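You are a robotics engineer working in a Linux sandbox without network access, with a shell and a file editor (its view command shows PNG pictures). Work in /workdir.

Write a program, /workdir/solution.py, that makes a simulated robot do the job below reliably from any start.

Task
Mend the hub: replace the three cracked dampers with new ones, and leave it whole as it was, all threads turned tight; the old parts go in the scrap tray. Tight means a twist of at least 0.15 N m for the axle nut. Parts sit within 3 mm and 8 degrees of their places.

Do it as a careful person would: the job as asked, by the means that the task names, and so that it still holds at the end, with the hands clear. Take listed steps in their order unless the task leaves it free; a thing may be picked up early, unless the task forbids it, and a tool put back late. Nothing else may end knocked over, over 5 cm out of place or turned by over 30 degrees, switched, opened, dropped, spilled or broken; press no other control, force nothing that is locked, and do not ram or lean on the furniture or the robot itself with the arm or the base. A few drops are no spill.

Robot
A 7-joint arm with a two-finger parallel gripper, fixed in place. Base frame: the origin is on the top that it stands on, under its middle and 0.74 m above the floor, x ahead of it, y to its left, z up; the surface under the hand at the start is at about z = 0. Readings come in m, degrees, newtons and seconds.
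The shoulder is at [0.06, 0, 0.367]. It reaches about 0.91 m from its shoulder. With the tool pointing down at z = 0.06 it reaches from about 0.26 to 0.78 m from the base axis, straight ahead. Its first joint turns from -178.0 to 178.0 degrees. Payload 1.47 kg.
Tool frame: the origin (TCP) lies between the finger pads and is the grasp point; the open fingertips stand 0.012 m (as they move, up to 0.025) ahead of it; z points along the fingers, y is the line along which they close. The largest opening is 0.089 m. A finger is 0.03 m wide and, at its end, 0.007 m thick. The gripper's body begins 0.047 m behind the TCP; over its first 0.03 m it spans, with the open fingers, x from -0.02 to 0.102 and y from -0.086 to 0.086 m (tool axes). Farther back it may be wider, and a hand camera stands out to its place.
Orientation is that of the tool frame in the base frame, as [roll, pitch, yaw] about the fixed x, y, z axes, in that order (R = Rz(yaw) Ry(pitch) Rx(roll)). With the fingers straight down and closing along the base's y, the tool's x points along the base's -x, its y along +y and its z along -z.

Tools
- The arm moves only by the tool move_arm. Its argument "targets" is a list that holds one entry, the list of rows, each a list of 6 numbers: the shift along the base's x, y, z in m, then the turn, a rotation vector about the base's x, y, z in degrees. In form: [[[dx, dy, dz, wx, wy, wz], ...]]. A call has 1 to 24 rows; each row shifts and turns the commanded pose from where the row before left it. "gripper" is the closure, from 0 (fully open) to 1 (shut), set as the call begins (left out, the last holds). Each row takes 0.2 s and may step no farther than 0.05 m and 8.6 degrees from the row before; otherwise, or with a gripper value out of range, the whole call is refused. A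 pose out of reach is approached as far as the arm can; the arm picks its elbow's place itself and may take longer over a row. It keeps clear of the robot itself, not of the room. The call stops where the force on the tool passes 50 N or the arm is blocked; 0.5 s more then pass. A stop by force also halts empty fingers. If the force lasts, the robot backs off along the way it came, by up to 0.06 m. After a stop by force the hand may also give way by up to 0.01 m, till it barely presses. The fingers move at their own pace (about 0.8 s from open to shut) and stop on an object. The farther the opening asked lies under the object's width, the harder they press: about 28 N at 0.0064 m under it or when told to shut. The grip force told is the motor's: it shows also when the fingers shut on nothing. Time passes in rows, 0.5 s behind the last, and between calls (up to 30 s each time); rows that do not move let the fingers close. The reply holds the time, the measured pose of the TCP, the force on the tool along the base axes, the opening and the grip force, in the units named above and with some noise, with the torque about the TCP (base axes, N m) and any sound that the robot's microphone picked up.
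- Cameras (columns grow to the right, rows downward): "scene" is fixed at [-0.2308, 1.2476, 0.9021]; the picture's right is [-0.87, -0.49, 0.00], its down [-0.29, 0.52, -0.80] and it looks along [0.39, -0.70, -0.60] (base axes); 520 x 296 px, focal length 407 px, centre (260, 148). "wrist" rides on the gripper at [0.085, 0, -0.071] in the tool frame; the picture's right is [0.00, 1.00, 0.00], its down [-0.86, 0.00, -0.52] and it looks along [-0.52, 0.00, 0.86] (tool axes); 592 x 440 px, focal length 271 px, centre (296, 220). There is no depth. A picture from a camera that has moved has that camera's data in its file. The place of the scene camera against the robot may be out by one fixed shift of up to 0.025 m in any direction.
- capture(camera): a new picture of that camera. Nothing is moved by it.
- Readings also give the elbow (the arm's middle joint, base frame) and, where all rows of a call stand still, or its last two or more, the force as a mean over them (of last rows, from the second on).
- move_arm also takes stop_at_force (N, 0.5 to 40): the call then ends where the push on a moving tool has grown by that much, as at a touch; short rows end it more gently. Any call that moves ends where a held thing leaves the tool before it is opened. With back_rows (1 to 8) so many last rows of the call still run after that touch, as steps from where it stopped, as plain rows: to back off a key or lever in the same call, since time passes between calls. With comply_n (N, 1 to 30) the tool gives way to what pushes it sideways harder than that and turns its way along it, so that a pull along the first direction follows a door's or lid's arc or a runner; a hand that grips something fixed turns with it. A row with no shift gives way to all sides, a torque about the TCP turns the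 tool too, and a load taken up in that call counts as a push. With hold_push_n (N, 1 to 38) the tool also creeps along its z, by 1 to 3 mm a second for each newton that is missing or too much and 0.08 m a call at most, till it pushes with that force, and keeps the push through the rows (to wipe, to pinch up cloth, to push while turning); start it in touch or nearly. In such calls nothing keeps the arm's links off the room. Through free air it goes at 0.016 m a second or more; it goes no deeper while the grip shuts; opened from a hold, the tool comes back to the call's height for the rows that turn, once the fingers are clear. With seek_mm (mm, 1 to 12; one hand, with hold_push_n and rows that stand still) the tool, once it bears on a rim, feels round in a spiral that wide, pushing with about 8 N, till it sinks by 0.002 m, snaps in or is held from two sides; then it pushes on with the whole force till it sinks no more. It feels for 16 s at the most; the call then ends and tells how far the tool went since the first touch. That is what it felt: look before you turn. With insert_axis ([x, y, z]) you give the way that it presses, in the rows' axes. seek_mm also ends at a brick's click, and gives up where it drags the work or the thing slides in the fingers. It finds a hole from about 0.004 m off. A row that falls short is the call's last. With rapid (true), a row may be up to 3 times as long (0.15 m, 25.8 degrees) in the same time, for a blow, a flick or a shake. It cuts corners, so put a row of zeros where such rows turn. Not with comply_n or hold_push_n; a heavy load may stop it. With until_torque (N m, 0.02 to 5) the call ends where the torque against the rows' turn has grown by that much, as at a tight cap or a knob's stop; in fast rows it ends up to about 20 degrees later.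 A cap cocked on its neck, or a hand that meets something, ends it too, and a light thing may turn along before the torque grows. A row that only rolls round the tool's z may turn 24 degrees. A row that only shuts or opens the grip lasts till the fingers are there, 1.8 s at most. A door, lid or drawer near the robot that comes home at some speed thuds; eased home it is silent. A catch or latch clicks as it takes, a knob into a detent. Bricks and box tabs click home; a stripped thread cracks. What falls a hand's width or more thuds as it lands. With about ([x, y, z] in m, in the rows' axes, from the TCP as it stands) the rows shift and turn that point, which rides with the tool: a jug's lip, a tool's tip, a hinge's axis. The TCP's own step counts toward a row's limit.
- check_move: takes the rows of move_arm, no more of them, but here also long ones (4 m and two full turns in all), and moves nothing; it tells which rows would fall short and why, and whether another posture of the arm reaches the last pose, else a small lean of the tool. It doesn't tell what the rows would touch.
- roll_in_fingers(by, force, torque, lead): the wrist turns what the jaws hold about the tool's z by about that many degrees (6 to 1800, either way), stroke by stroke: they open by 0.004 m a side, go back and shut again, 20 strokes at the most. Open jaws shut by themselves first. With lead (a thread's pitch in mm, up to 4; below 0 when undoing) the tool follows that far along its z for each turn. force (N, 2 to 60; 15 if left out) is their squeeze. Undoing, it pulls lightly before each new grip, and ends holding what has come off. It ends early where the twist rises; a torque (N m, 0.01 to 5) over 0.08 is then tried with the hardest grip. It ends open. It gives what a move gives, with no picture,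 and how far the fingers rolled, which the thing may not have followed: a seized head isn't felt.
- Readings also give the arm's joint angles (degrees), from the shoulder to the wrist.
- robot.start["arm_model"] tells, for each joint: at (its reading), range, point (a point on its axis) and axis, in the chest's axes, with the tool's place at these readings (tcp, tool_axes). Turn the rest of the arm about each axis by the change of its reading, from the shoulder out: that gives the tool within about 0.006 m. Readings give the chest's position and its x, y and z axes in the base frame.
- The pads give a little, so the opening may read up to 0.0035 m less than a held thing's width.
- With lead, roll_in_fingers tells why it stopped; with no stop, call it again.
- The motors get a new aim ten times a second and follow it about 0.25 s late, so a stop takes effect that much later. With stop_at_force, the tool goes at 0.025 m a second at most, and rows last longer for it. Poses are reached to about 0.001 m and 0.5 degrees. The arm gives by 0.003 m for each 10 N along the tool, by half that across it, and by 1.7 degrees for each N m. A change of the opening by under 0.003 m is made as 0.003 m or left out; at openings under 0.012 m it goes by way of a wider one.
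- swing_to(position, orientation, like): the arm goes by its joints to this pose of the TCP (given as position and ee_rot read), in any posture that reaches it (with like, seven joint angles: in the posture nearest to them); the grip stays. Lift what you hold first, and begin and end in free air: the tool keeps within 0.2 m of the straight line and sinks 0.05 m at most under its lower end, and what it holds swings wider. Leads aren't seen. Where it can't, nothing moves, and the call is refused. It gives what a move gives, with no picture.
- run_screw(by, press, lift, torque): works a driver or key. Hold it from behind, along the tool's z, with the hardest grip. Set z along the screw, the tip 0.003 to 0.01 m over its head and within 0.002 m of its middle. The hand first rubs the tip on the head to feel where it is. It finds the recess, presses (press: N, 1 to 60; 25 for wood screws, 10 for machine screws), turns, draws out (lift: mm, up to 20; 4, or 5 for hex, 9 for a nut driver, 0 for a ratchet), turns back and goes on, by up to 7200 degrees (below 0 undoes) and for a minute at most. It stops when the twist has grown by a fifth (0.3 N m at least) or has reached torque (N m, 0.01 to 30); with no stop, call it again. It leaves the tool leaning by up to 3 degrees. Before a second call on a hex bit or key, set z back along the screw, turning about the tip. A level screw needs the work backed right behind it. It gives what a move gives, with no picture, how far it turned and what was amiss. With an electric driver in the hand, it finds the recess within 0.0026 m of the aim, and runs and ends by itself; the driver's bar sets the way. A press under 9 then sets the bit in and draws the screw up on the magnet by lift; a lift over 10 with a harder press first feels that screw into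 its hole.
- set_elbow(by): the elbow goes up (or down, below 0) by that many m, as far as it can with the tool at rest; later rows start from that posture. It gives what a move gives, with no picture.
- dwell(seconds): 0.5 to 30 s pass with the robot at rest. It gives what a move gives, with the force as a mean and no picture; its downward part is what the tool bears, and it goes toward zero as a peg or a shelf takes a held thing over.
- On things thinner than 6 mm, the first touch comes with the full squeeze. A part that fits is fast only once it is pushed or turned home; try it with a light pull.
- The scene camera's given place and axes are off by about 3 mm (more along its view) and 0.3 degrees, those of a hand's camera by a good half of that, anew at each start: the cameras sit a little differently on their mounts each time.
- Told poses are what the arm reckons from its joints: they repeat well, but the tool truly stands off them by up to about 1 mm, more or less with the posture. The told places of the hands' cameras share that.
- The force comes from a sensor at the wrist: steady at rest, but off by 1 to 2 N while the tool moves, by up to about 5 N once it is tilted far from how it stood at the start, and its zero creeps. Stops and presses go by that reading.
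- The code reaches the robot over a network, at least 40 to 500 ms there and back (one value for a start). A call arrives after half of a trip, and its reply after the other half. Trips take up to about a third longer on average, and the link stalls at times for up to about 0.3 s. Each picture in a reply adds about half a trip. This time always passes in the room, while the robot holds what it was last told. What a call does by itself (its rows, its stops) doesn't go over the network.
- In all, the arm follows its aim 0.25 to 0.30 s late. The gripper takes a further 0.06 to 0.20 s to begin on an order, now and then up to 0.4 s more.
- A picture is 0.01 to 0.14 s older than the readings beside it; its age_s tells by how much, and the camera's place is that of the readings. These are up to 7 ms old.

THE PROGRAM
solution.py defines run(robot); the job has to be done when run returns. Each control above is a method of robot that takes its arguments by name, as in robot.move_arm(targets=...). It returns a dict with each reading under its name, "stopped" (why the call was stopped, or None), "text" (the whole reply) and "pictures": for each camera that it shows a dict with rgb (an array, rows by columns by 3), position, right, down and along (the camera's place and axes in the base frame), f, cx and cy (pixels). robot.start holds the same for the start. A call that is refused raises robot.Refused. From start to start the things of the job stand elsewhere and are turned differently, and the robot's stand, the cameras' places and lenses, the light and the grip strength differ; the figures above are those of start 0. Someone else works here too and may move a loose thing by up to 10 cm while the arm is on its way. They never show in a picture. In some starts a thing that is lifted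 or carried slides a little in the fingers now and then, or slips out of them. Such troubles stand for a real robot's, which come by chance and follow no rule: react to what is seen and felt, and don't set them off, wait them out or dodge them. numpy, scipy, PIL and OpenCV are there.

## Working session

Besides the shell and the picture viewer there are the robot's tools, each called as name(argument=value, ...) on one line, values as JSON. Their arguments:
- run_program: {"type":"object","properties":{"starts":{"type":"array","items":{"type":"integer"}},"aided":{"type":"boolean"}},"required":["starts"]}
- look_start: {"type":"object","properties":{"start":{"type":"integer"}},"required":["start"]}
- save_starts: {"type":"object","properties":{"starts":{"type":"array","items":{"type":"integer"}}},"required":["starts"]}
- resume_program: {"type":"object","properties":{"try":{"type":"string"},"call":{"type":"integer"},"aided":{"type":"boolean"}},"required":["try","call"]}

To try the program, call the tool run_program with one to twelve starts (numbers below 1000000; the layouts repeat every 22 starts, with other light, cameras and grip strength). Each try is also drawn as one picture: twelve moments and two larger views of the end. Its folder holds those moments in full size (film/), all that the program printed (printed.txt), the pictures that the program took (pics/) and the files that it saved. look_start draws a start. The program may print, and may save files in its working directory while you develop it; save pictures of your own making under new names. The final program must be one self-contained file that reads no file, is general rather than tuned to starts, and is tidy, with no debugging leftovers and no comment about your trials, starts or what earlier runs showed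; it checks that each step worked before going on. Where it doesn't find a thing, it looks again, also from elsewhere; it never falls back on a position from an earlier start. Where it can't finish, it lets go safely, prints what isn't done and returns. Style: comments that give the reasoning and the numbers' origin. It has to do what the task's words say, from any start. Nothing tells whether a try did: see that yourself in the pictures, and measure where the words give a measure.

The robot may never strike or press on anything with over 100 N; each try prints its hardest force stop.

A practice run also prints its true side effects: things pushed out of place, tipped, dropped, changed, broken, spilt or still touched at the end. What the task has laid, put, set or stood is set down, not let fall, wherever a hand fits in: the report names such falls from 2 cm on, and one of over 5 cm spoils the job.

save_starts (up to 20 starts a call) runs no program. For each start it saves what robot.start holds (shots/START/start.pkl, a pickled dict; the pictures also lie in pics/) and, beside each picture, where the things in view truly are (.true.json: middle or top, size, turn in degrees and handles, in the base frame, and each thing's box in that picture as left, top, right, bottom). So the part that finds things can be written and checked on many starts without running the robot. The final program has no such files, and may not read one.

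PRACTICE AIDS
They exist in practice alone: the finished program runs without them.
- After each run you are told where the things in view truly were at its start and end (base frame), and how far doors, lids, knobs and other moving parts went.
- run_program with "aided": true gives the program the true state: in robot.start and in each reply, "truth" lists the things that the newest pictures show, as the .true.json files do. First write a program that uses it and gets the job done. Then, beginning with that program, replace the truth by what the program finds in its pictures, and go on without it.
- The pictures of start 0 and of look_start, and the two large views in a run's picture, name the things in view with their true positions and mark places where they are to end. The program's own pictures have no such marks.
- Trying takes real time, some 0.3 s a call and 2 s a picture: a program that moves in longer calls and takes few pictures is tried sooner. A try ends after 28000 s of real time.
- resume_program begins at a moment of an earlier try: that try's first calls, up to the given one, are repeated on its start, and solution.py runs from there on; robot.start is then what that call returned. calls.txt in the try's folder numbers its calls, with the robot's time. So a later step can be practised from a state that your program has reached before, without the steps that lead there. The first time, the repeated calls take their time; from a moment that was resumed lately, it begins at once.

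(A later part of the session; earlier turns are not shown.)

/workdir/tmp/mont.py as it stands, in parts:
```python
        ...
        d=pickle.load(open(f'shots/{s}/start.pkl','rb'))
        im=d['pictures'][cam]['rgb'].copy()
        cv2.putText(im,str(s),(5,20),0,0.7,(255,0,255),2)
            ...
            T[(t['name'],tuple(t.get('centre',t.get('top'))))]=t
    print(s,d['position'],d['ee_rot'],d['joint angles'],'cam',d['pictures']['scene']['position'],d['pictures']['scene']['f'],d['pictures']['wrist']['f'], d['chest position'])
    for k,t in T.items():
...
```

View /workdir/tmp/m_scene0.png

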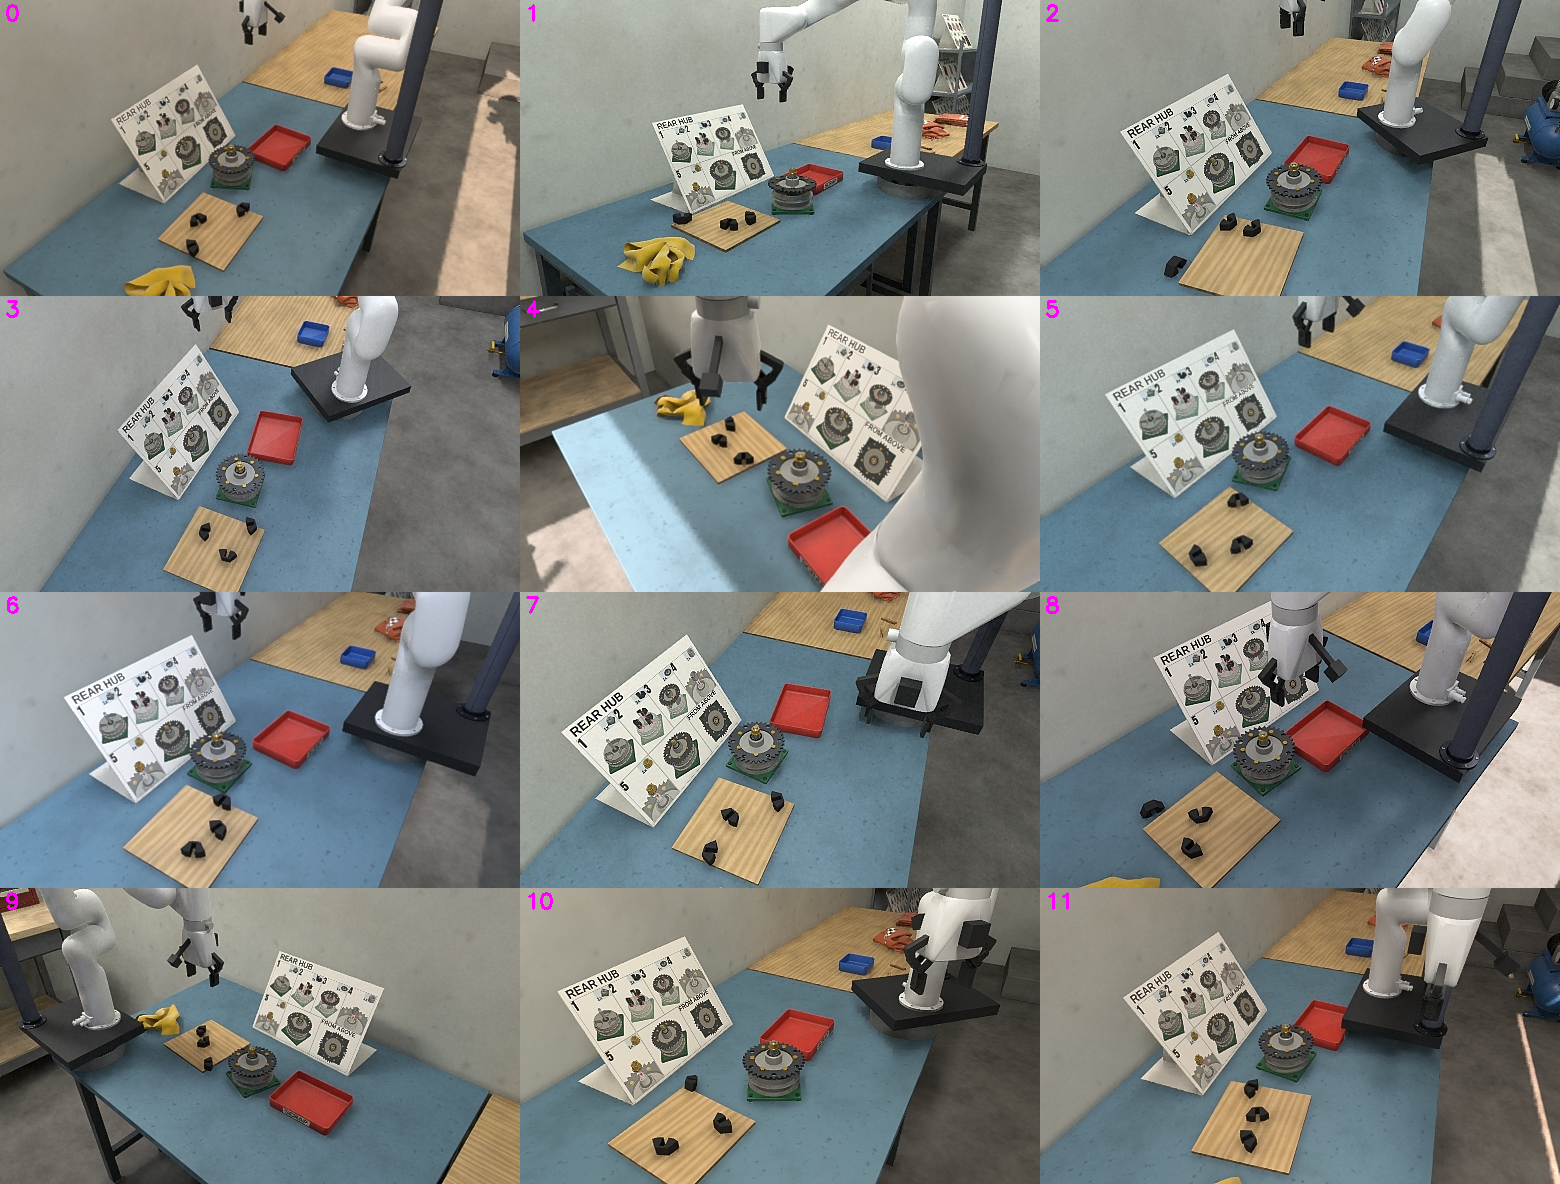

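View /workdir/tmp/m_scene1.png

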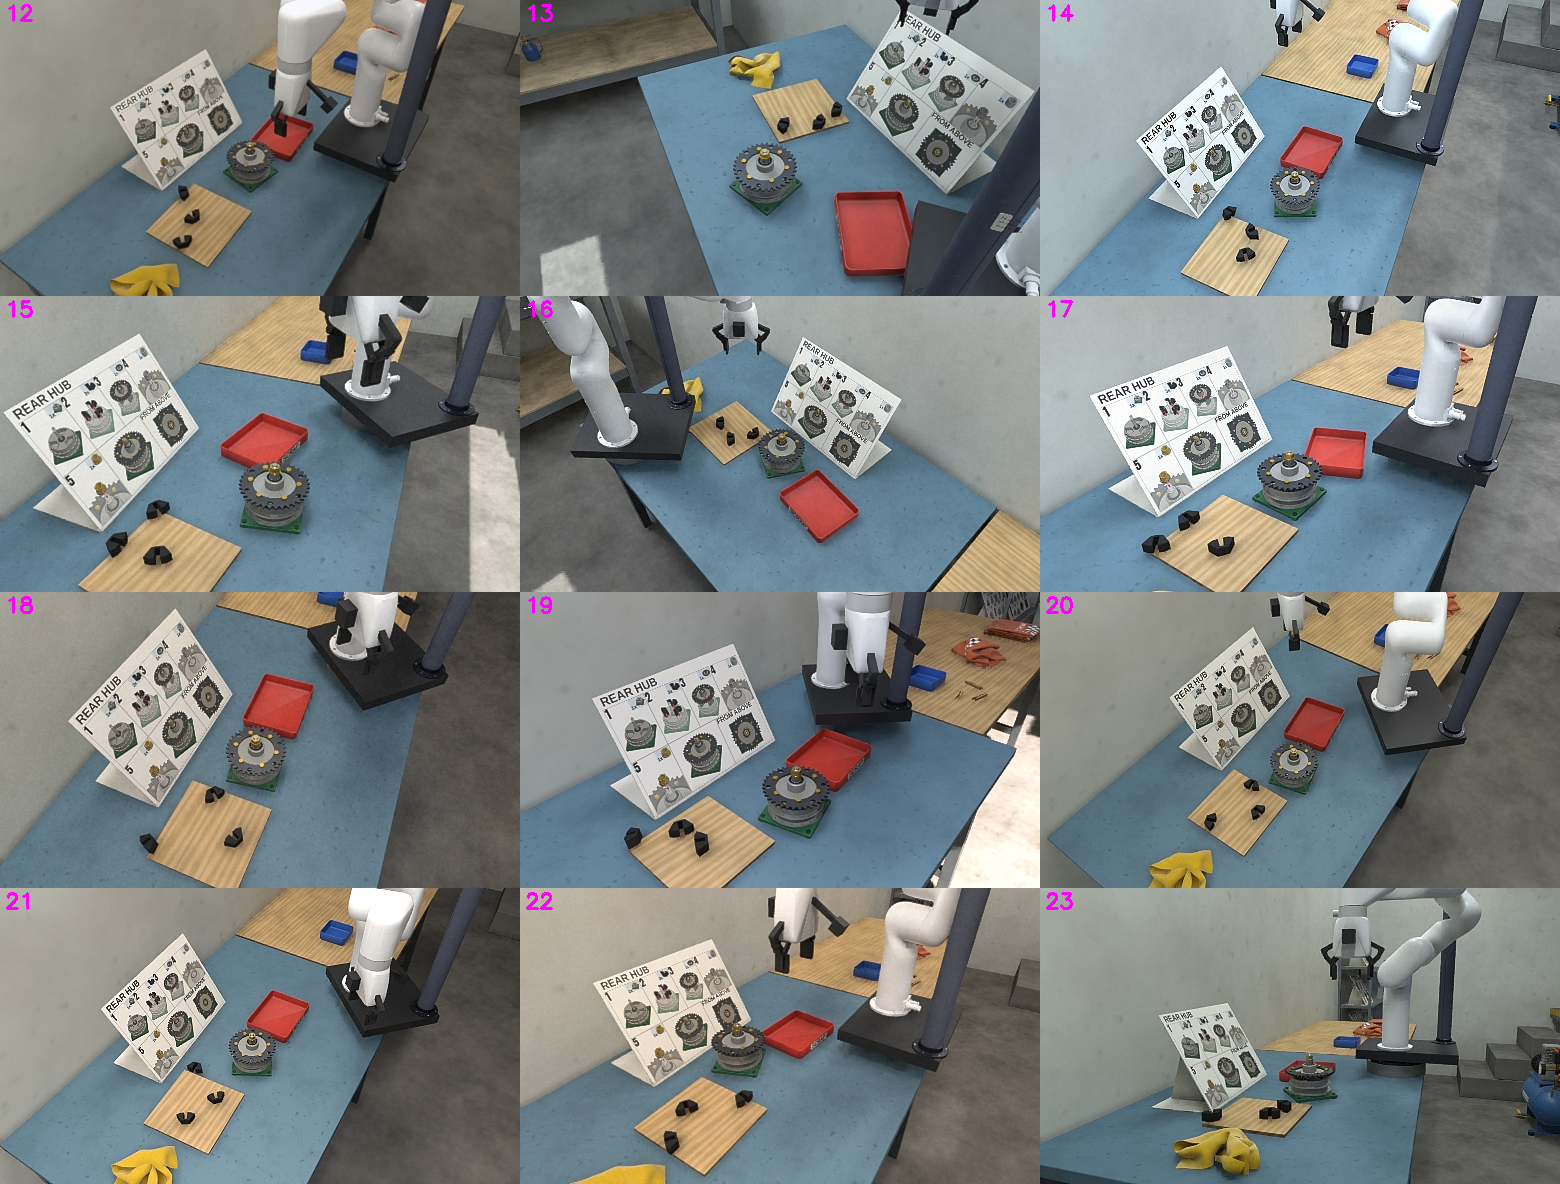

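View /workdir/tmp/m_wrist0.png

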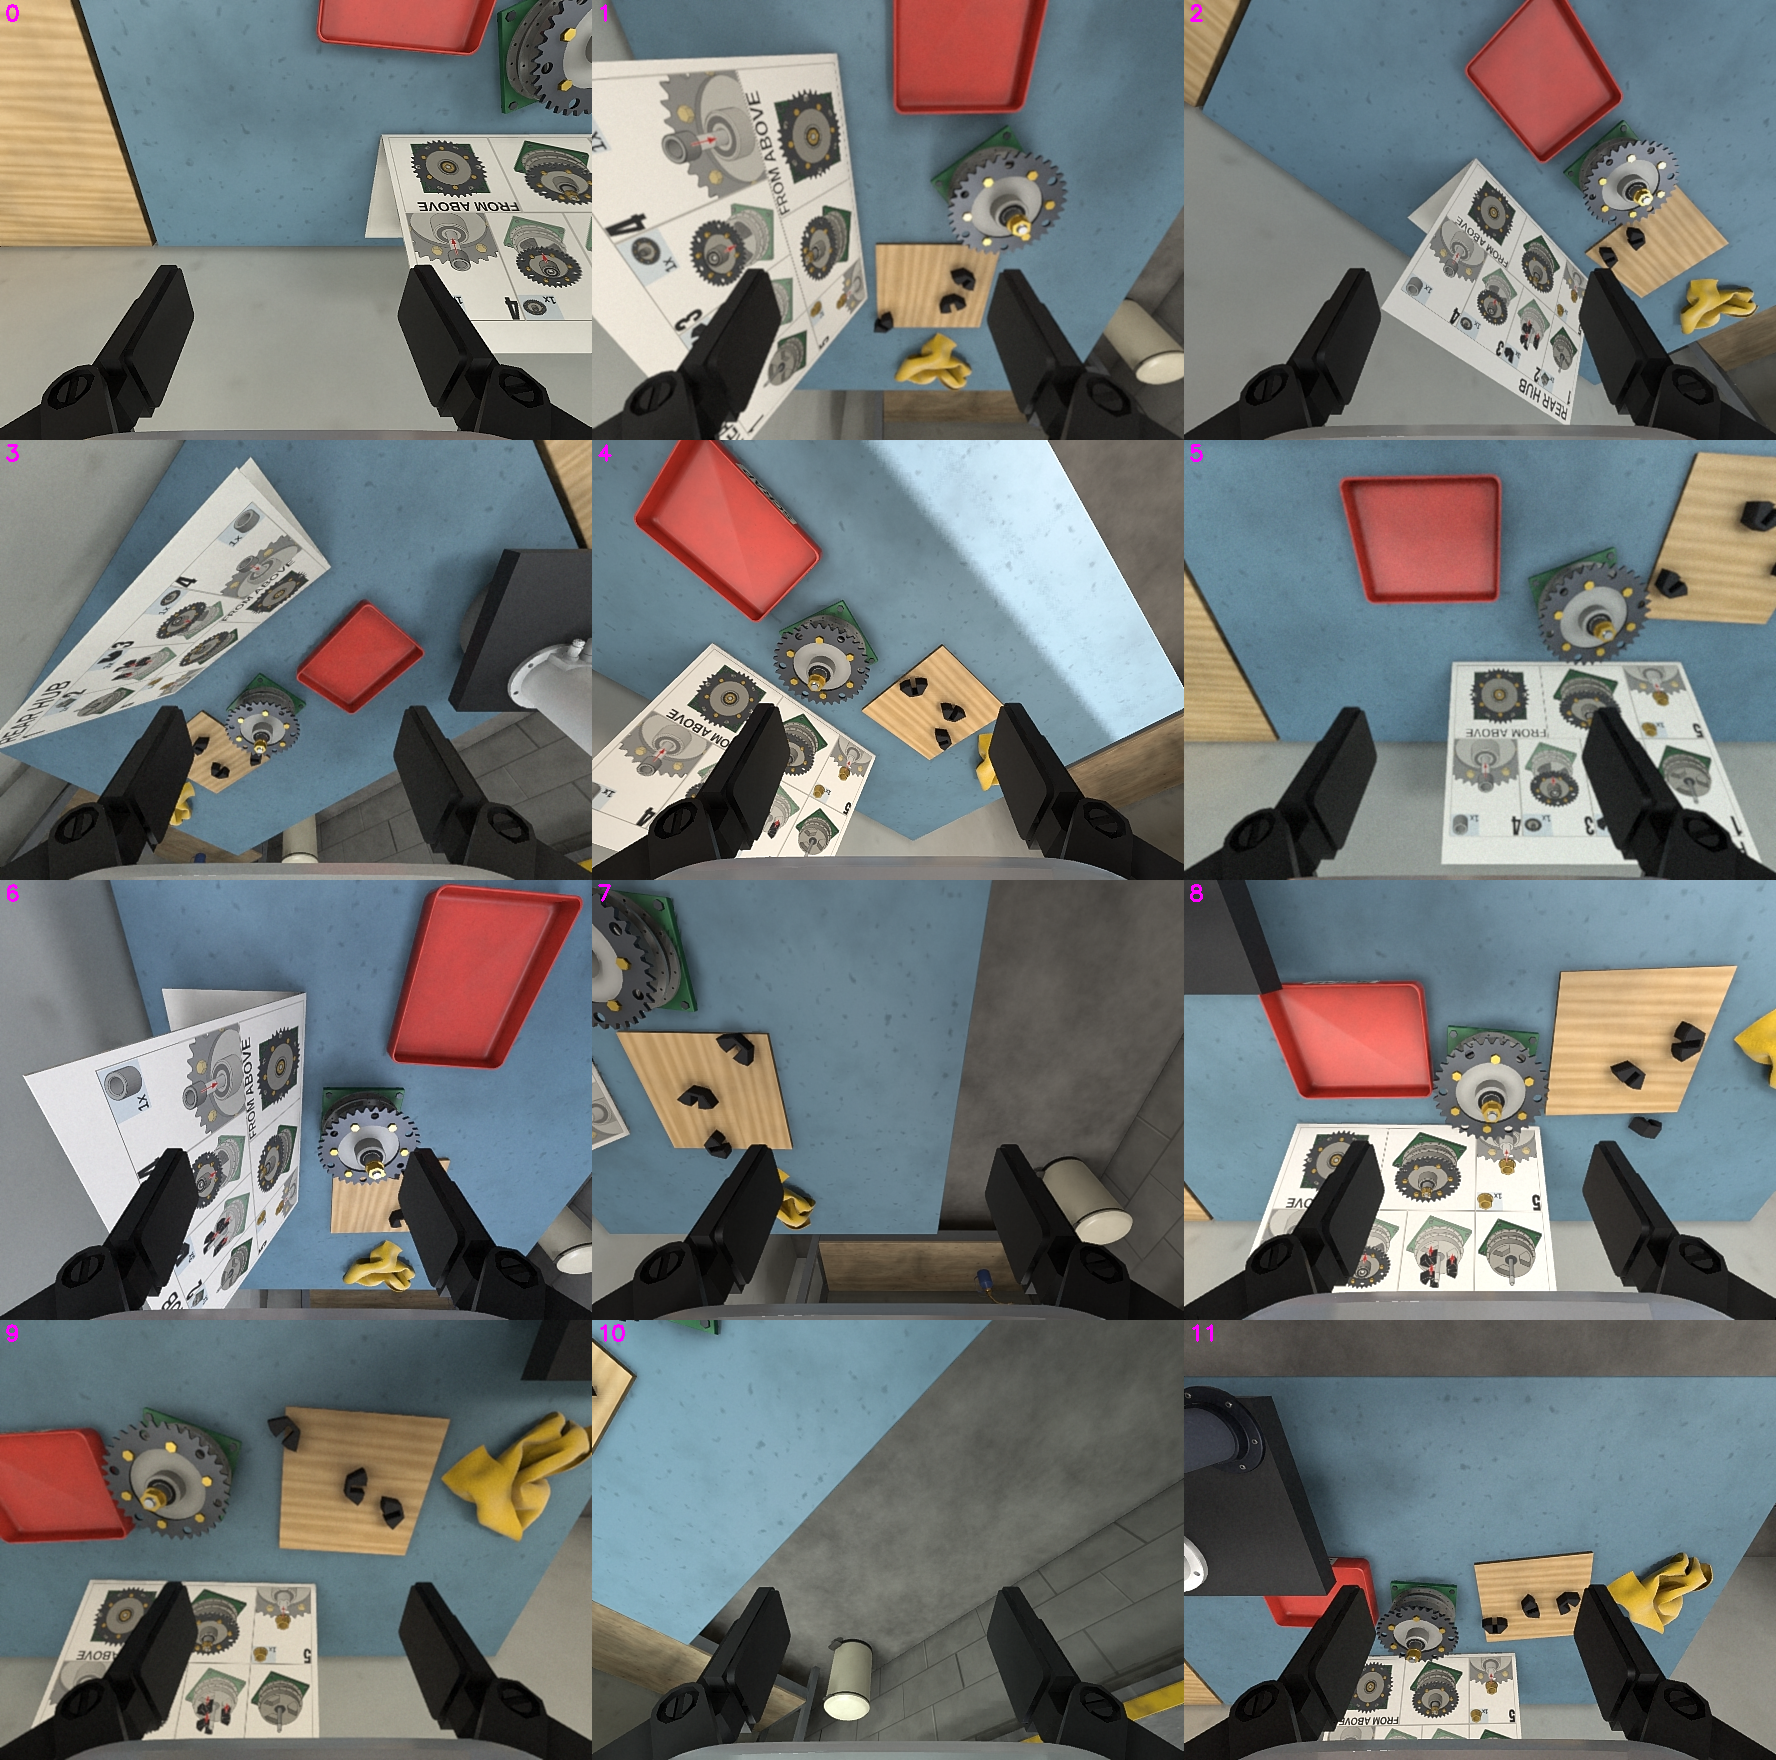

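```bash
cd /workdir; cat > lib0.py <<'E'
import numpy as np, cv2, pickle, json
from scipy.spatial.transform import Rotation as Rot
def Rof(r): return Rot.from_euler('xyz', r['ee_rot'], degrees=True).as_matrix()
def Rz(d): return Rot.from_euler('z', d, degrees=True).as_matrix()
def Ry(d): return Rot.from_euler('y', d, degrees=True).as_matrix()
DOWN=np.diag([-1.,1,-1])
CAMP=np.array([0.085,0,-0.071]); CAMA=np.array([-0.5152,0,0.8571])
class Arm:
    def __init__(s,robot):
        s.r=robot; s.last=robot.start; s.p=np.array(robot.start['position']); s.R=Rof(robot.start); s.n=0
    def show(s,tag,r):
        print('>>',tag,'|',r['text'].replace('\n',' | '))
    def go(s,p=None,R=None,step=0.045,rstep=8,tag='',**kw):
        p=s.p if p is None else np.array(p,float); R=s.R if R is None else R
        d=p-s.p; w=Rot.from_matrix(R@s.R.T).as_rotvec(degrees=True)
        n=max(1,int(np.ceil(max(np.linalg.norm(d)/step,np.linalg.norm(w)/rstep))))
        row=[float(x) for x in np.r_[d,w]/n]
        while n>0:
            k=min(n,24); n-=k
            r=s.r.move_arm(targets=[[row]*k],**kw); s.last=r
            if r['stopped']:
                s.p=np.array(r['position']); s.R=Rof(r); s.show(tag,r); return r
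        s.p=p; s.R=R; s.show(tag,r)
        return r
    def grip(s,w,n=5,tag='grip'):
        r=s.r.move_arm(targets=[[[0]*6]*n],gripper=float(np.clip(1-w/0.089,0,1))); s.last=r; s.show(tag,r); return r
    def snap(s,name,cam='wrist'):
        r=s.r.capture(camera=cam)
        pic=r['pictures'][cam]
        pickle.dump({'pic':pic,'r':{k:v for k,v in r.items() if k not in('pictures',)}},open(name+'.pkl','wb'))
        cv2.imwrite(name+'.png',pic['rgb'][:,:,::-1])
        return r
    def look(s,target,dist,yaw,tilt,name):
        # camera looks at target from dist; tilt = angle of the view from straight down
        R=Rz(yaw)@Ry(-(tilt-31.0))@DOWN
        a=R@CAMA
        p=np.array(target)-a*dist-R@CAMP
        s.go(p,R,tag=name); return s.snap(name)
E
cat > main0.py <<'E'
def run(robot):
    a=Arm(robot)
    print(robot.start.keys()); print(robot.start.get('truth'))
    print([x for x in dir(robot) if not x.startswith('_')])
    hub=np.array([0.362,0.386,0.09])
    a.go([0.36,0.3,0.38])
    a.look([0.56,0.39,0.13],0.27,0,52,'leaf_a')
    a.look([0.56,0.50,0.15],0.2,0,52,'leaf_b')
    a.look([0.56,0.39,0.15],0.2,0,52,'leaf_c')
    a.look([0.56,0.28,0.15],0.2,0,52,'leaf_d')
    a.go([0.36,0.38,0.3],DOWN)
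    a.look(hub,0.2,0,31,'hub_a')
    a.look(hub,0.17,0,5,'hub_b')
    a.look(hub,0.2,45,55,'hub_c')
    a.go([0.3,0.45,0.3],Rz(70)@DOWN)
    a.look([0.244,0.52,0.021],0.16,70,31,'d_a')
    a.look([0.244,0.52,0.021],0.14,70,5,'d_b')
    a.look([0.337,0.62,0.021],0.16,70,31,'d_c')
    a.look([0.288,0.71,0.021],0.16,70,31,'d_d')
E
cat lib0.py main0.py > solution.py
```

```text
(no output)
```

run_program(starts=[0], aided=true)

```text
start 0: the program ran to its end; ended at 26 s after 25 calls; force stops 0; side effects: none; picture: runs/004_start0/film.png
truly, at the start (base frame, m): rear hub middle [0.362, 0.386, 0.066], turned -66.0 degrees; rear sprocket middle [0.362, 0.386, 0.077], turned 24.0 degrees; new damper middle [0.288, 0.71, 0.021], turned 57.0 degrees; new damper middle [0.337, 0.62, 0.021], turned 149.0 degrees; new damper middle [0.244, 0.52, 0.021], turned 171.0 degrees; axle nut middle [0.362, 0.386, 0.12], turned -66.0 degrees; hub scrap top [0.289, 0.18, 0.004], turned -94.0 degrees; scrap tray middle [0.289, 0.18, 0.018], turned -94.0 degrees
truly, at the end (base frame, m): rear hub middle [0.362, 0.386, 0.066], turned -66.0 degrees; rear sprocket middle [0.362, 0.386, 0.077], turned 24.0 degrees; new damper middle [0.288, 0.71, 0.021], turned 57.0 degrees; new damper middle [0.337, 0.62, 0.021], turned 149.0 degrees; new damper middle [0.244, 0.52, 0.021], turned 171.0 degrees; axle nut middle [0.362, 0.386, 0.12], turned -66.0 degrees; hub scrap top [0.289, 0.18, 0.004], turned -94.0 degrees; parts board middle [0.29, 0.615, 0.005], turned -90.0 degrees; leaflet middle [0.575, 0.39, 0.133], turned -90.0 degrees; duster middle [0.259, 0.857, 0.019], its own corners [[0.184, 0.915, 0.029], [0.237, 0.862, 0.001], [0.217, 0.799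, 0.001], [0.331, 0.931, 0.001]], 28% lying open
.1 | joint angles: [175.0, -28.9, -102.5, 109.3, -30.9, 67.0, -166.1] | elbow: [0.2159, 0.0383, 0.6181] | joints allow a turn about the tool's z of: [340.0, -20.0] | chest position: [0.0001, -0.0001, 0.3669] | chest axes: [[1.0, 0.0, 0.0], [0.0, 1.0, 0.0], [0.0, 0.0, 1.0]]
>> d_a | t: 20.9 | position: [0.2939, 0.4592, 0.2728] | ee_rot: [-179.8, 0.2, -110.4] | force: [0.3, -0.2, -0.5] | moment: [0.03, 0.03, 0.0] | grip_width: 0.0888 | finger_force: 0.1 | joint angles: [175.4, -50.6, -92.4, 108.0, -52.8, 76.9, -151.4] | elbow: [0.2908, 0.034, 0.5511] | out of reach, approached as far as the arm can: row 1 (row 1: joint 1 at its end (1 is at the shoulder); short by 0.009 m and 0.0 degrees) | joints allow a turn about the tool's z of: [330.0, -20.0] | chest position: [0.0001, -0.0001, 0.3669] | chest axes: [[1.0, 0.0, 0.0], [0.0, 1.0, 0.0], [0.0, 0.0, 1.0]]
>> d_b | t: 22.1 | position: [0.2935, 0.459, 0.2728] | ee_rot: [-179.7, 0.1, -110.4] | force: [0.0, -0.2, -0.2] | moment: [0.04, 0.0, 0.0] | grip_width: 0.0888 | finger_force: 0.0 | joint angles: [175.4, -50.5, -92.4, 108.1, -52.7, 76.8, -151.4] | elbow: [0.2909, 0.0339, 0.5522] | out of reach, approached as far as the arm can: row 1 (row 1: joint 1 at its end (1 is at the shoulder); short by 0.01 m and 7.0 degrees) | joints allow a turn about the tool's z of: [330.0, -20.0] | chest position: [0.0001, -0.0001, 0.3669] | chest axes: [[1.0, 0.0, 0.0], [0.0, 1.0, 0.0], [0.0, 0.0, 1.0]]
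>> d_c | t: 24.0 | position: [0.3759, 0.5297, 0.3] | ee_rot: [179.8, 26.0, -110.2] | force: [-0.4, -0.4, -1.0] | moment: [0.11, -0.07, 0.01] | grip_width: 0.0888 | finger_force: 0.0 | joint angles: [170.8, -55.0, -94.3, 107.8, -69.6, 53.0, -151.2] | elbow: [0.3079, 0.0128, 0.532] | joints allow a turn about the tool's z of: [330.0, -20.0] | chest position: [0.0001, -0.0001, 0.3669] | chest axes: [[1.0, 0.0, 0.0], [0.0, 1.0, 0.0], [0.0, 0.0, 1.0]]
>> d_d | t: 25.2 | position: [0.3643, 0.5513, 0.3001] | ee_rot: [179.9, 26.2, -110.1] | force: [-0.7, -0.2, -0.4] | moment: [0.09, -0.09, 0.01] | grip_width: 0.0888 | finger_force: 0.1 | joint angles: [175.3, -59.0, -93.1, 104.7, -73.9, 56.8, -148.4] | elbow: [0.3161, 0.031, 0.515] | out of reach, approached as far as the arm can: row 1 (row 1: joint 1 at its end (1 is at the shoulder); short by 0.01 m and 0.0 degrees) | joints allow a turn about the tool's z of: [320.0, -20.0] | chest position: [0.0001, -0.0001, 0.3669] | chest axes: [[1.0, 0.0, 0.0], [0.0, 1.0, 0.0], [0.0, 0.0, 1.0]]
```

```bash
cd /workdir; ls runs/004_start0 runs/004_start0/pics | head -80; head -c 5000 runs/004_start0/printed.txt; cat runs/004_start0/calls.txt | head
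```

```text
runs/004_start0:
calls.txt
d_a.pkl
d_a.png
d_b.pkl
d_b.png
d_c.pkl
d_c.png
d_d.pkl
d_d.png
film
film.png
hub_a.pkl
hub_a.png
hub_b.pkl
hub_b.png
hub_c.pkl
hub_c.png
leaf_a.pkl
leaf_a.png
leaf_b.pkl
leaf_b.png
leaf_c.pkl
leaf_c.png
leaf_d.pkl
leaf_d.png
pics
printed.txt
solution.py

runs/004_start0/pics:
000_scene.json
000_scene.png
000_wrist.json
000_wrist.png
003_wrist.json
003_wrist.png
006_wrist.json
006_wrist.png
008_wrist.json
008_wrist.png
010_wrist.json
010_wrist.png
014_wrist.json
014_wrist.png
016_wrist.json
016_wrist.png
019_wrist.json
019_wrist.png
022_wrist.json
022_wrist.png
024_wrist.json
024_wrist.png
027_wrist.json
027_wrist.png
029_wrist.json
029_wrist.png
dict_keys(['stopped', 'text', 't', 'position', 'ee_rot', 'force', 'moment', 'grip_width', 'finger_force', 'joint angles', 'elbow', 'chest position', 'chest axes', 'truth', 'pictures', 'arm_model'])
[{'name': 'rear hub', 'centre': [0.362, 0.386, 0.066], 'size': [0.13, 0.13, 0.131], 'yaw': -66.0, 'tilt': 0, 'foot_top_z': [0.0, 0.131]}, {'name': 'rear sprocket', 'centre': [0.362, 0.386, 0.077], 'size': [0.149, 0.147, 0.042], 'yaw': 24.0, 'tilt': 0, 'foot_top_z': [0.056, 0.098]}, {'name': 'new damper', 'centre': [0.288, 0.71, 0.021], 'size': [0.028, 0.054, 0.024], 'yaw': 57.0, 'tilt': 0, 'foot_top_z': [0.009, 0.033]}, {'name': 'new damper', 'centre': [0.337, 0.62, 0.021], 'size': [0.028, 0.054, 0.024], 'yaw': 149.0, 'tilt': 0, 'foot_top_z': [0.009, 0.033]}, {'name': 'new damper', 'centre': [0.244, 0.52, 0.021], 'size': [0.028, 0.054, 0.024], 'yaw': 171.0, 'tilt': 0, 'foot_top_z': [0.009, 0.033]}, {'name': 'axle nut', 'centre': [0.362, 0.386, 0.12], 'size': [0.025, 0.025, 0.013], 'yaw': -66.0, 'tilt': 0, 'foot_top_z': [0.114, 0.127]}, {'name': 'hub scrap', 'top': [0.289, 0.18, 0.004], 'size': [0.194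, 0.154], 'yaw': -94.0}, {'name': 'scrap tray', 'centre': [0.289, 0.18, 0.018], 'size': [0.2, 0.16, 0.035], 'yaw': -94.0, 'tilt': 0, 'foot_top_z': [0.0, 0.035]}]
['Refused', 'start']
>>  | t: 2.1 | position: [0.3601, 0.3005, 0.3806] | ee_rot: [-179.8, 0.0, 179.8] | force: [0.1, -0.4, 0.2] | moment: [0.08, 0.03, 0.0] | grip_width: 0.0888 | finger_force: 0.2 | joint angles: [113.6, -22.4, -59.3, 118.2, -19.9, 74.8, -118.0] | elbow: [0.1359, -0.0609, 0.6482] | joints allow a turn about the tool's z of: [300.0, -90.0] | chest position: [0.0001, -0.0001, 0.3669] | chest axes: [[1.0, 0.0001, 0.0], [-0.0001, 1.0, 0.0], [0.0, 0.0, 1.0]]
>> leaf_a | t: 3.8 | position: [0.4519, 0.3901, 0.2607] | ee_rot: [-179.9, 21.0, 179.9] | force: [0.4, -0.7, 0.0] | moment: [0.13, 0.06, 0.06] | grip_width: 0.0888 | finger_force: 0.1 | joint angles: [107.8, 23.4, -62.1, 119.3, 7.7, 35.7, -135.3] | elbow: [0.0617, 0.147, 0.6259] | joints allow a turn about the tool's z of: [350.0, -50.0] | chest position: [0.0001, -0.0001, 0.3669] | chest axes: [[1.0, 0.0, 0.0], [0.0, 1.0, 0.0], [0.0, 0.0, 1.0]]
>> leaf_b | t: 5.6 | position: [0.5074, 0.5002, 0.2368] | ee_rot: [-179.9, 20.9, 179.8] | force: [0.4, -0.6, -0.6] | moment: [0.11, 0.02, 0.05] | grip_width: 0.0888 | finger_force: 0.0 | joint angles: [87.2, 45.5, -46.6, 87.1, 19.9, 46.3, -137.9] | elbow: [0.11, 0.232, 0.547] | joints allow a turn about the tool's z of: [330.0, -60.0] | chest position: [0.0001, -0.0001, 0.3669] | chest axes: [[1.0, 0.0, 0.0], [0.0, 1.0, 0.0], [0.0, 0.0, 1.0]]
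>> leaf_c | t: 7.4 | position: [0.5064, 0.3897, 0.2376] | ee_rot: [179.9, 21.0, 179.8] | force: [0.3, -1.0, 0.1] | moment: [0.16, 0.04, 0.08] | grip_width: 0.0888 | finger_force: 0.0 | joint angles: [93.4, 31.3, -53.2, 111.8, 16.5, 34.2, -144.6] | elbow: [0.0909, 0.1812, 0.6011] | joints allow a turn about the tool's z of: [350.0, -50.0] | chest position: [0.0001, -0.0001, 0.3669] | chest axes: [[1.0, -0.0001, 0.0], [0.0001, 1.0, 0.0], [0.0, 0.0, 1.0]]
>> leaf_d | t: 9.1 | position: [0.5066, 0.2801, 0.2369] | ee_rot: [179.9, 21.0, 179.9] | force: [0.8, -0.6, -0.4] | moment: [0.1, 0.08, 0.06] | grip_width: 0.0888 | finger_force: 0.1 | joint angles: [98.7, 18.8, -64.3, 129.5, 9.6, 25.4, -149.8] | elbow: [0.0892, 0.1221, 0.6371] | joints allow a turn about the tool's z of: [360.0, -40.0] | chest position: [0.0001, -0.0001, 0.3669] | chest axes: [[1.0, 0.0, 0.0], [0.0, 1.0, 0.0], [0.0, 0.0, 1.0]]
>>  | t: 11.1 | position: [0.3593, 0.3801, 0.2995] | ee_rot: [-180.0, 0.3, 180.0] | force: [-0.9, 0.1, -0.1] | moment: [0.01, -0.09, 0.01] | grip_width: 0.0888 | finger_force: 0.1 | joint angles: [115.6, 9.7, -66.5, 116.7, 10.1, 59.6, -135.8] | elbow: [0.073, 0.084, 0.6519] | joints allow a turn about the tool's z of: [270.0, -40.0] | chest position: [0.0001, -0.0001, 0.3669] | chest axes: [[1.0, 0.0, 0.0], [0.0, 1.0, 0.0], [0.0, 0.0, 1.0]]
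>> hub_a | t: 12.5 | position: [0.3441, 0.3855, 0.1901] | ee_rot: [-179.9, 0.1, 179.9] | force: [-0.1, 0.0, 0.3] | moment: [0.0, 0.0, 0.01] | grip_width: 0.0888 | finger_force: 0.1 | joint angles: [107.2, 22.5, -55.5, 124.2, 26.0, 45.6, -144.8] | elbow: [0.06, 0.1461, 0.626] | joints allow a turn about the tool's z of: [350.0, -40.0] | chest position: [0.0001, -0.0001, 0.3669] | chest axes: [[1.0, 0.0, 0.0], [0.0, 1.0, 0.0], [0.0, 0.0, 1.0]]
>> hub_b | t: 14.4 | position: [0.3928, 0.3858, 0.1582] | ee_rot: [180.0, -25.9, -179.7] | force: [-0.6, 0.6, 0.3] | moment: [-0.08, -0.09, 0.04] | grip_width: 0.0888 | finger_force: 0.1 | joint angles: [72.8, 41.7, -38.9, 95.4, 40.6, 78.5, -161.9] | elbow: [0.1581, 0.2059, 0.5589] | joints allow a turn about the tool's z of: [350.0, -20.0] | chest position: [0.0001, -0.0001, 0.3669] | chest axes: [[1.0, 0.0, 0.0], [0.0, 1.0, 0.0], [0.0, 0.0, 1.0]]
>> hub_c | t: 17.3 | position: [0.3217, 0.3457, 0.174] | ee_rot: [-179.8, 24.2, -134.8] | force: [0.5, -01 2.1 s move_arm
2 3.8 s move_arm
3 4.0 s capture
4 5.6 s move_arm
5 5.8 s capture
6 7.4 s move_arm
7 7.6 s capture
8 9.1 s move_arm
9 9.2 s capture
10 11.1 s move_arm
```

```bash
cd /workdir; cat > tmp/grid.py <<'E'
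import sys, cv2, numpy as np
out=sys.argv[1]; cols=int(sys.argv[2]); sc=float(sys.argv[3]); crop=None
files=sys.argv[4:]
if files[0].startswith('crop='):
    crop=[int(x) for x in files[0][5:].split(',')]; files=files[1:]
ims=[]
for f in files:
    im=cv2.imread(f)
    if crop: im=im[crop[1]:crop[3],crop[0]:crop[2]]
    im=cv2.resize(im,None,fx=sc,fy=sc,interpolation=cv2.INTER_CUBIC if sc>1 else cv2.INTER_AREA)
    cv2.putText(im,f.split('/')[-1][:-4],(4,14),0,0.5,(255,0,255),1)
    ims.append(im)
h=max(i.shape[0] for i in ims); w=max(i.shape[1] for i in ims)
ims=[cv2.copyMakeBorder(i,0,h-i.shape[0],0,w-i.shape[1],0) for i in ims]
while len(ims)%cols: ims.append(np.zeros_like(ims[0]))
cv2.imwrite(out,np.vstack([np.hstack(ims[i:i+cols]) for i in range(0,len(ims),cols)]))
E
R=runs/004_start0; python3 - <<'E'
import cv2,numpy as np
R='runs/004_start0/'
ims=[cv2.resize(cv2.imread(R+n+'.png')[::-1,::-1],None,fx=1.4,fy=1.4,interpolation=cv2.INTER_CUBIC) for n in ['leaf_a','leaf_b','leaf_c','leaf_d']]
cv2.imwrite('tmp/a.png',np.vstack([np.hstack(ims[:2]),np.hstack(ims[2:])]))
E
python3 tmp/grid.py tmp/b.png 2 1.4 $R/hub_a.png $R/hub_b.png $R/hub_c.png $R/d_a.png
```

```text
(no output)
```

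View /workdir/tmp/a.png

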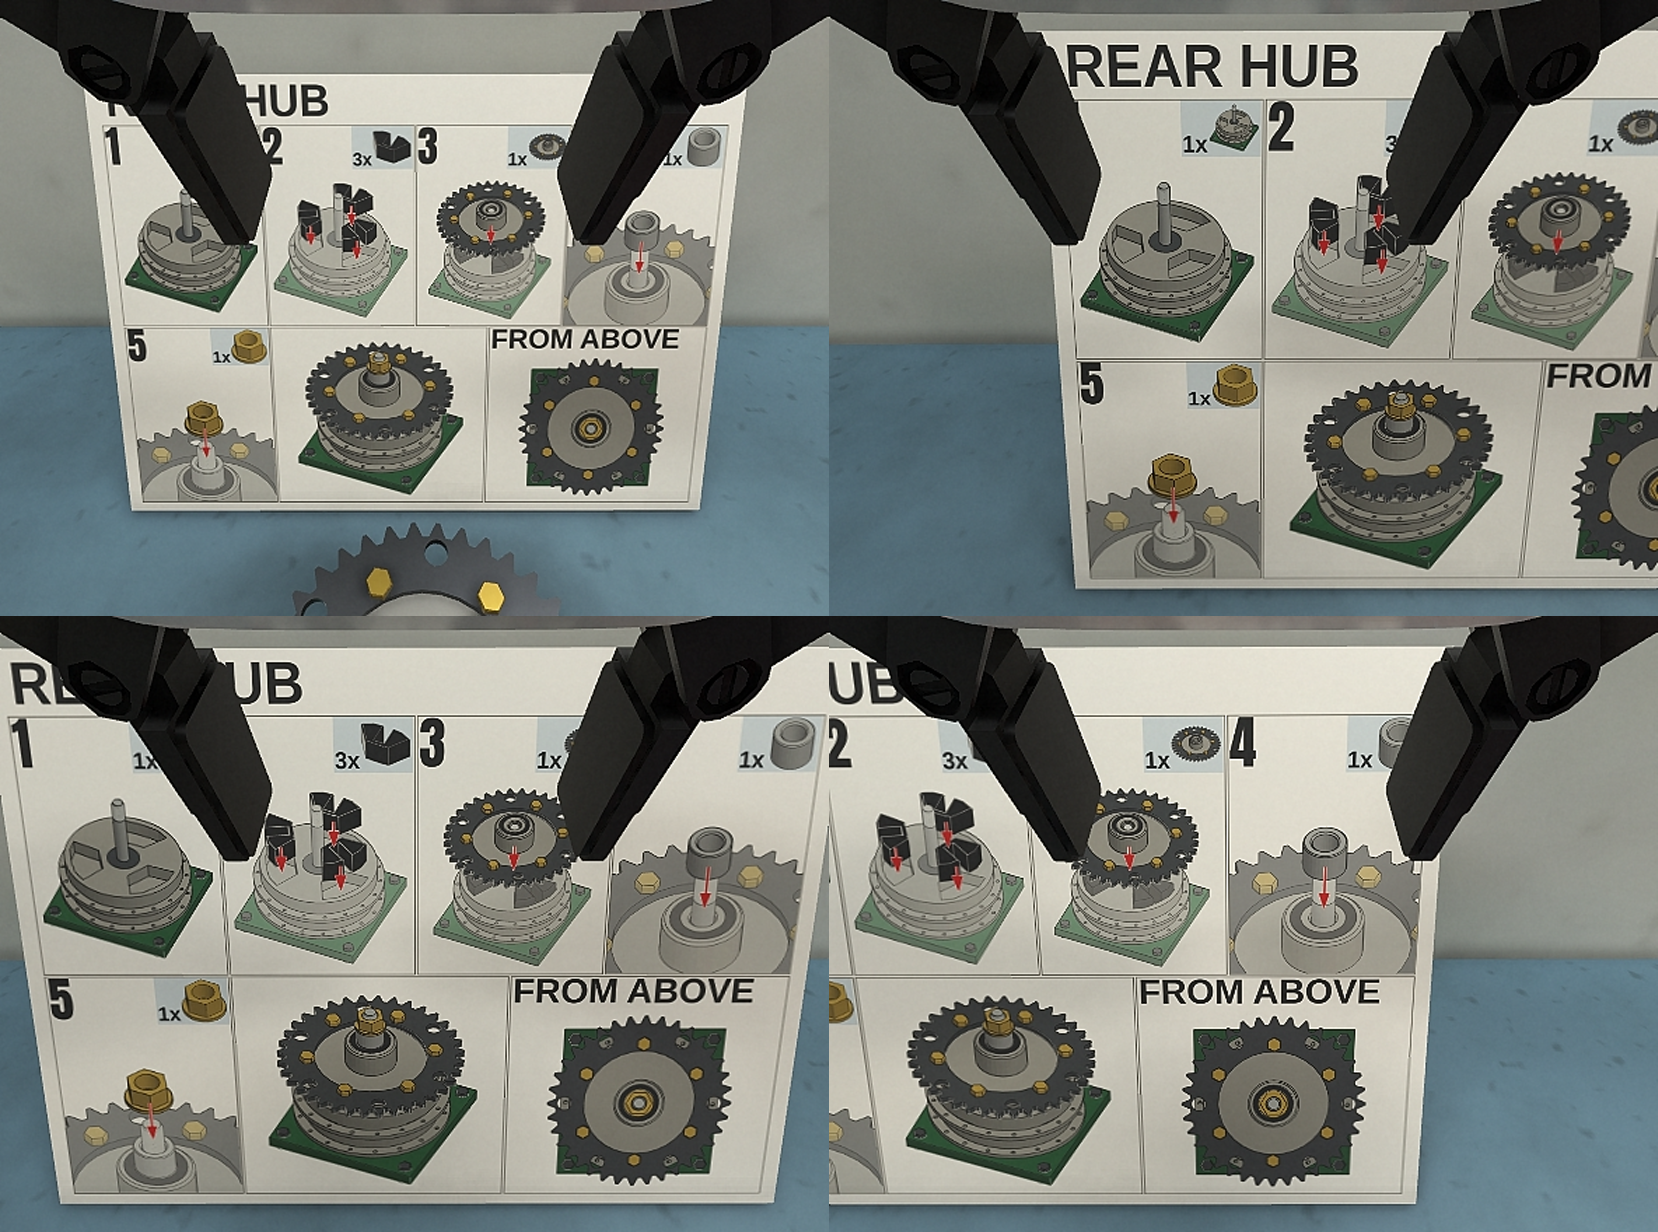

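View /workdir/tmp/b.png

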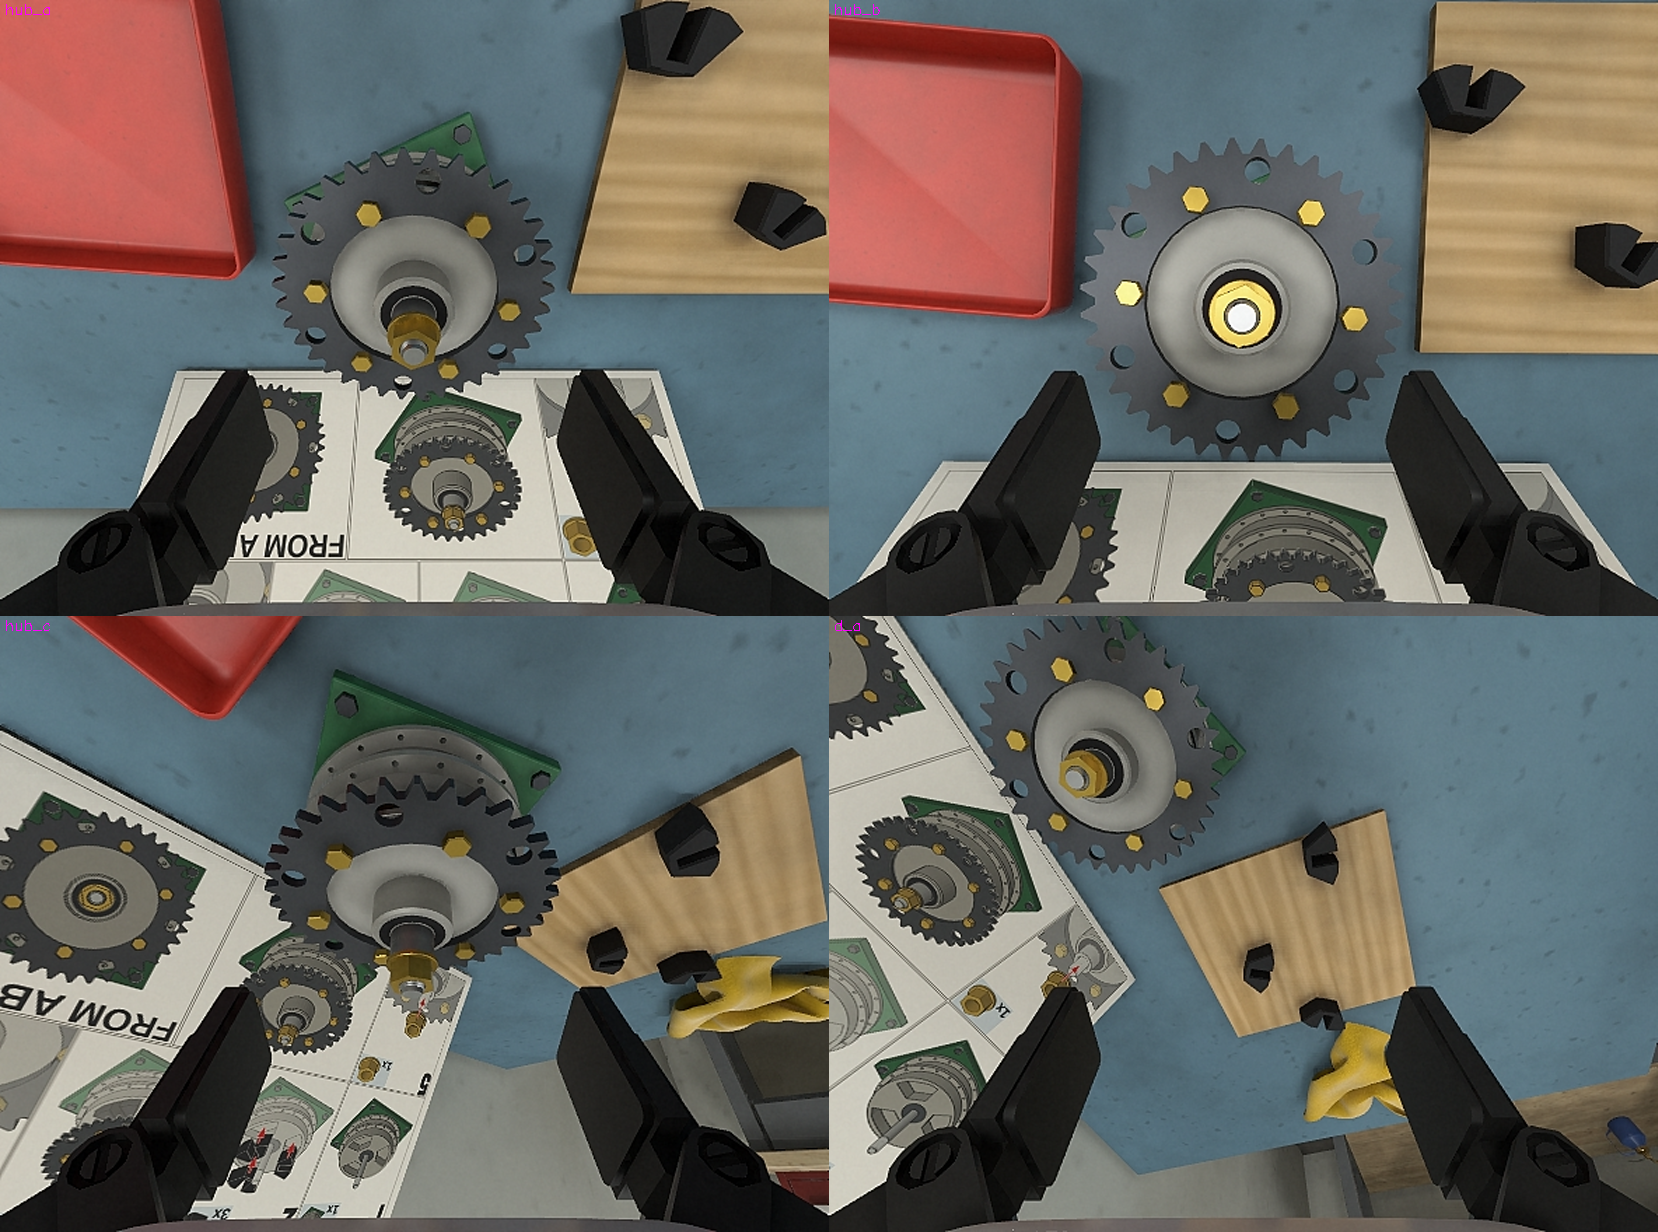

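```bash
cd /workdir; cat > lib1.py <<'E'
class Kin:
    def __init__(s,start):
        m=start['arm_model']; s.q0=np.array(m['at']); s.lim=np.array(m['range'])
        o=np.array(start['chest position']); s.P=np.array(m['point'])+o; s.A=np.array(m['axis']); s.A/=np.linalg.norm(s.A,axis=1)[:,None]
        s.tcp=np.array(m['tcp'])+o; s.R0=Rot.from_matrix(np.array(m['tool_axes']).T).as_matrix()
    def fk(s,q):
        R=np.eye(3); t=np.zeros(3); P=[];A=[]
        for i in range(7):
            P.append(R@s.P[i]+t); A.append(R@s.A[i])
            Ri=cv2.Rodrigues(s.A[i]*np.radians(q[i]-s.q0[i]))[0]
            t=t+R@(s.P[i]-Ri@s.P[i]); R=R@Ri
        return R@s.tcp+t,R@s.R0,np.array(P),np.array(A)
    def ik(s,p,R):
        az=np.degrees(np.arctan2(p[1],p[0]-0.06))
        x=R[:,0]; j7=(az-np.degrees(np.arctan2(x[1],x[0]))+180)%360-180
        q=np.array([az,20,0,100,0,60,j7],float)
        for it in range(60):
            pp,RR,P,A=s.fk(q)
            e=np.r_[p-pp,0.3*cv2.Rodrigues(R@RR.T)[0].ravel()]
            if np.linalg.norm(e)<1e-4: break
            J=np.vstack([np.cross(A,pp-P).T,0.3*A.T]); J[:,2]=0
            q+=np.clip(np.degrees(J.T@np.linalg.solve(J@J.T+1e-4*np.eye(6),e)),-15,15)
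            q=np.clip(q,s.lim[:,0],s.lim[:,1])
        return q,np.linalg.norm(e)
def down(yaw): return Rz(yaw+180)@DOWN   # yaw = heading of the tool's x (the camera's side)
def swing(a,p,R):
    k=Kin(a.r.start) if not hasattr(a,'k') else a.k
    q,e=k.ik(np.array(p),R)
    r=a.r.swing_to(position=list(map(float,p)),orientation=list(map(float,Rot.from_matrix(R).as_euler('xyz',degrees=True))),like=list(map(float,q)))
    a.p=np.array(r['position']); a.R=Rof(r); a.show('swing %s %.4f'%(q.round(),e),r)
    return r
def sync(a,r,tag=''):
    a.p=np.array(r['position']); a.R=Rof(r); a.show(tag,r); return r
def short(s,tag,r):
    t=[l for l in r['text'].split('\n') if not l.startswith(('chest','elbow','joints allow'))]
    print('>>',tag,'|',' | '.join(t))
Arm.show=short
E
cat > main0.py <<'E'
def run(robot):
    a=Arm(robot)
    hub=np.array([0.362,0.386,0.0])
    swing(a,[0.3,0.36,0.3],down(100))
    free=np.array([0.16,0.45,0.06])
    a.go(free+[0,0,0.1]); a.go(free)
    for c in [0,0.2,0.4,0.5,0.6,0.7,0.8,0.9,1.0]:
        r=robot.move_arm(targets=[[[0]*6]*5],gripper=c)
        a.go([free[0],free[1],0.035])
        r=a.go([free[0],free[1],0.0],step=0.002,stop_at_force=3,tag='touch %.1f'%c)
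        r=robot.dwell(seconds=0.5); a.show('dwell',r)
        a.snap('f%d'%(c*10))
        a.go([free[0],free[1],0.04])
    a.go(free+[0,0,0.15])
    a.grip(0.04)
    a.go(hub+[0,0,0.2])
    a.snap('nut_above')
    a.go(hub+[0,0,0.142]); a.snap('nut_at')
    r=robot.roll_in_fingers(by=-1800,force=20,lead=-1.5); sync(a,r,'roll'); print(r.keys())
    a.snap('nut_rolled')
    print(a.r.capture(camera='scene')['truth'])
E
cat lib0.py lib1.py main0.py > solution.py
```

```text
(no output)
```

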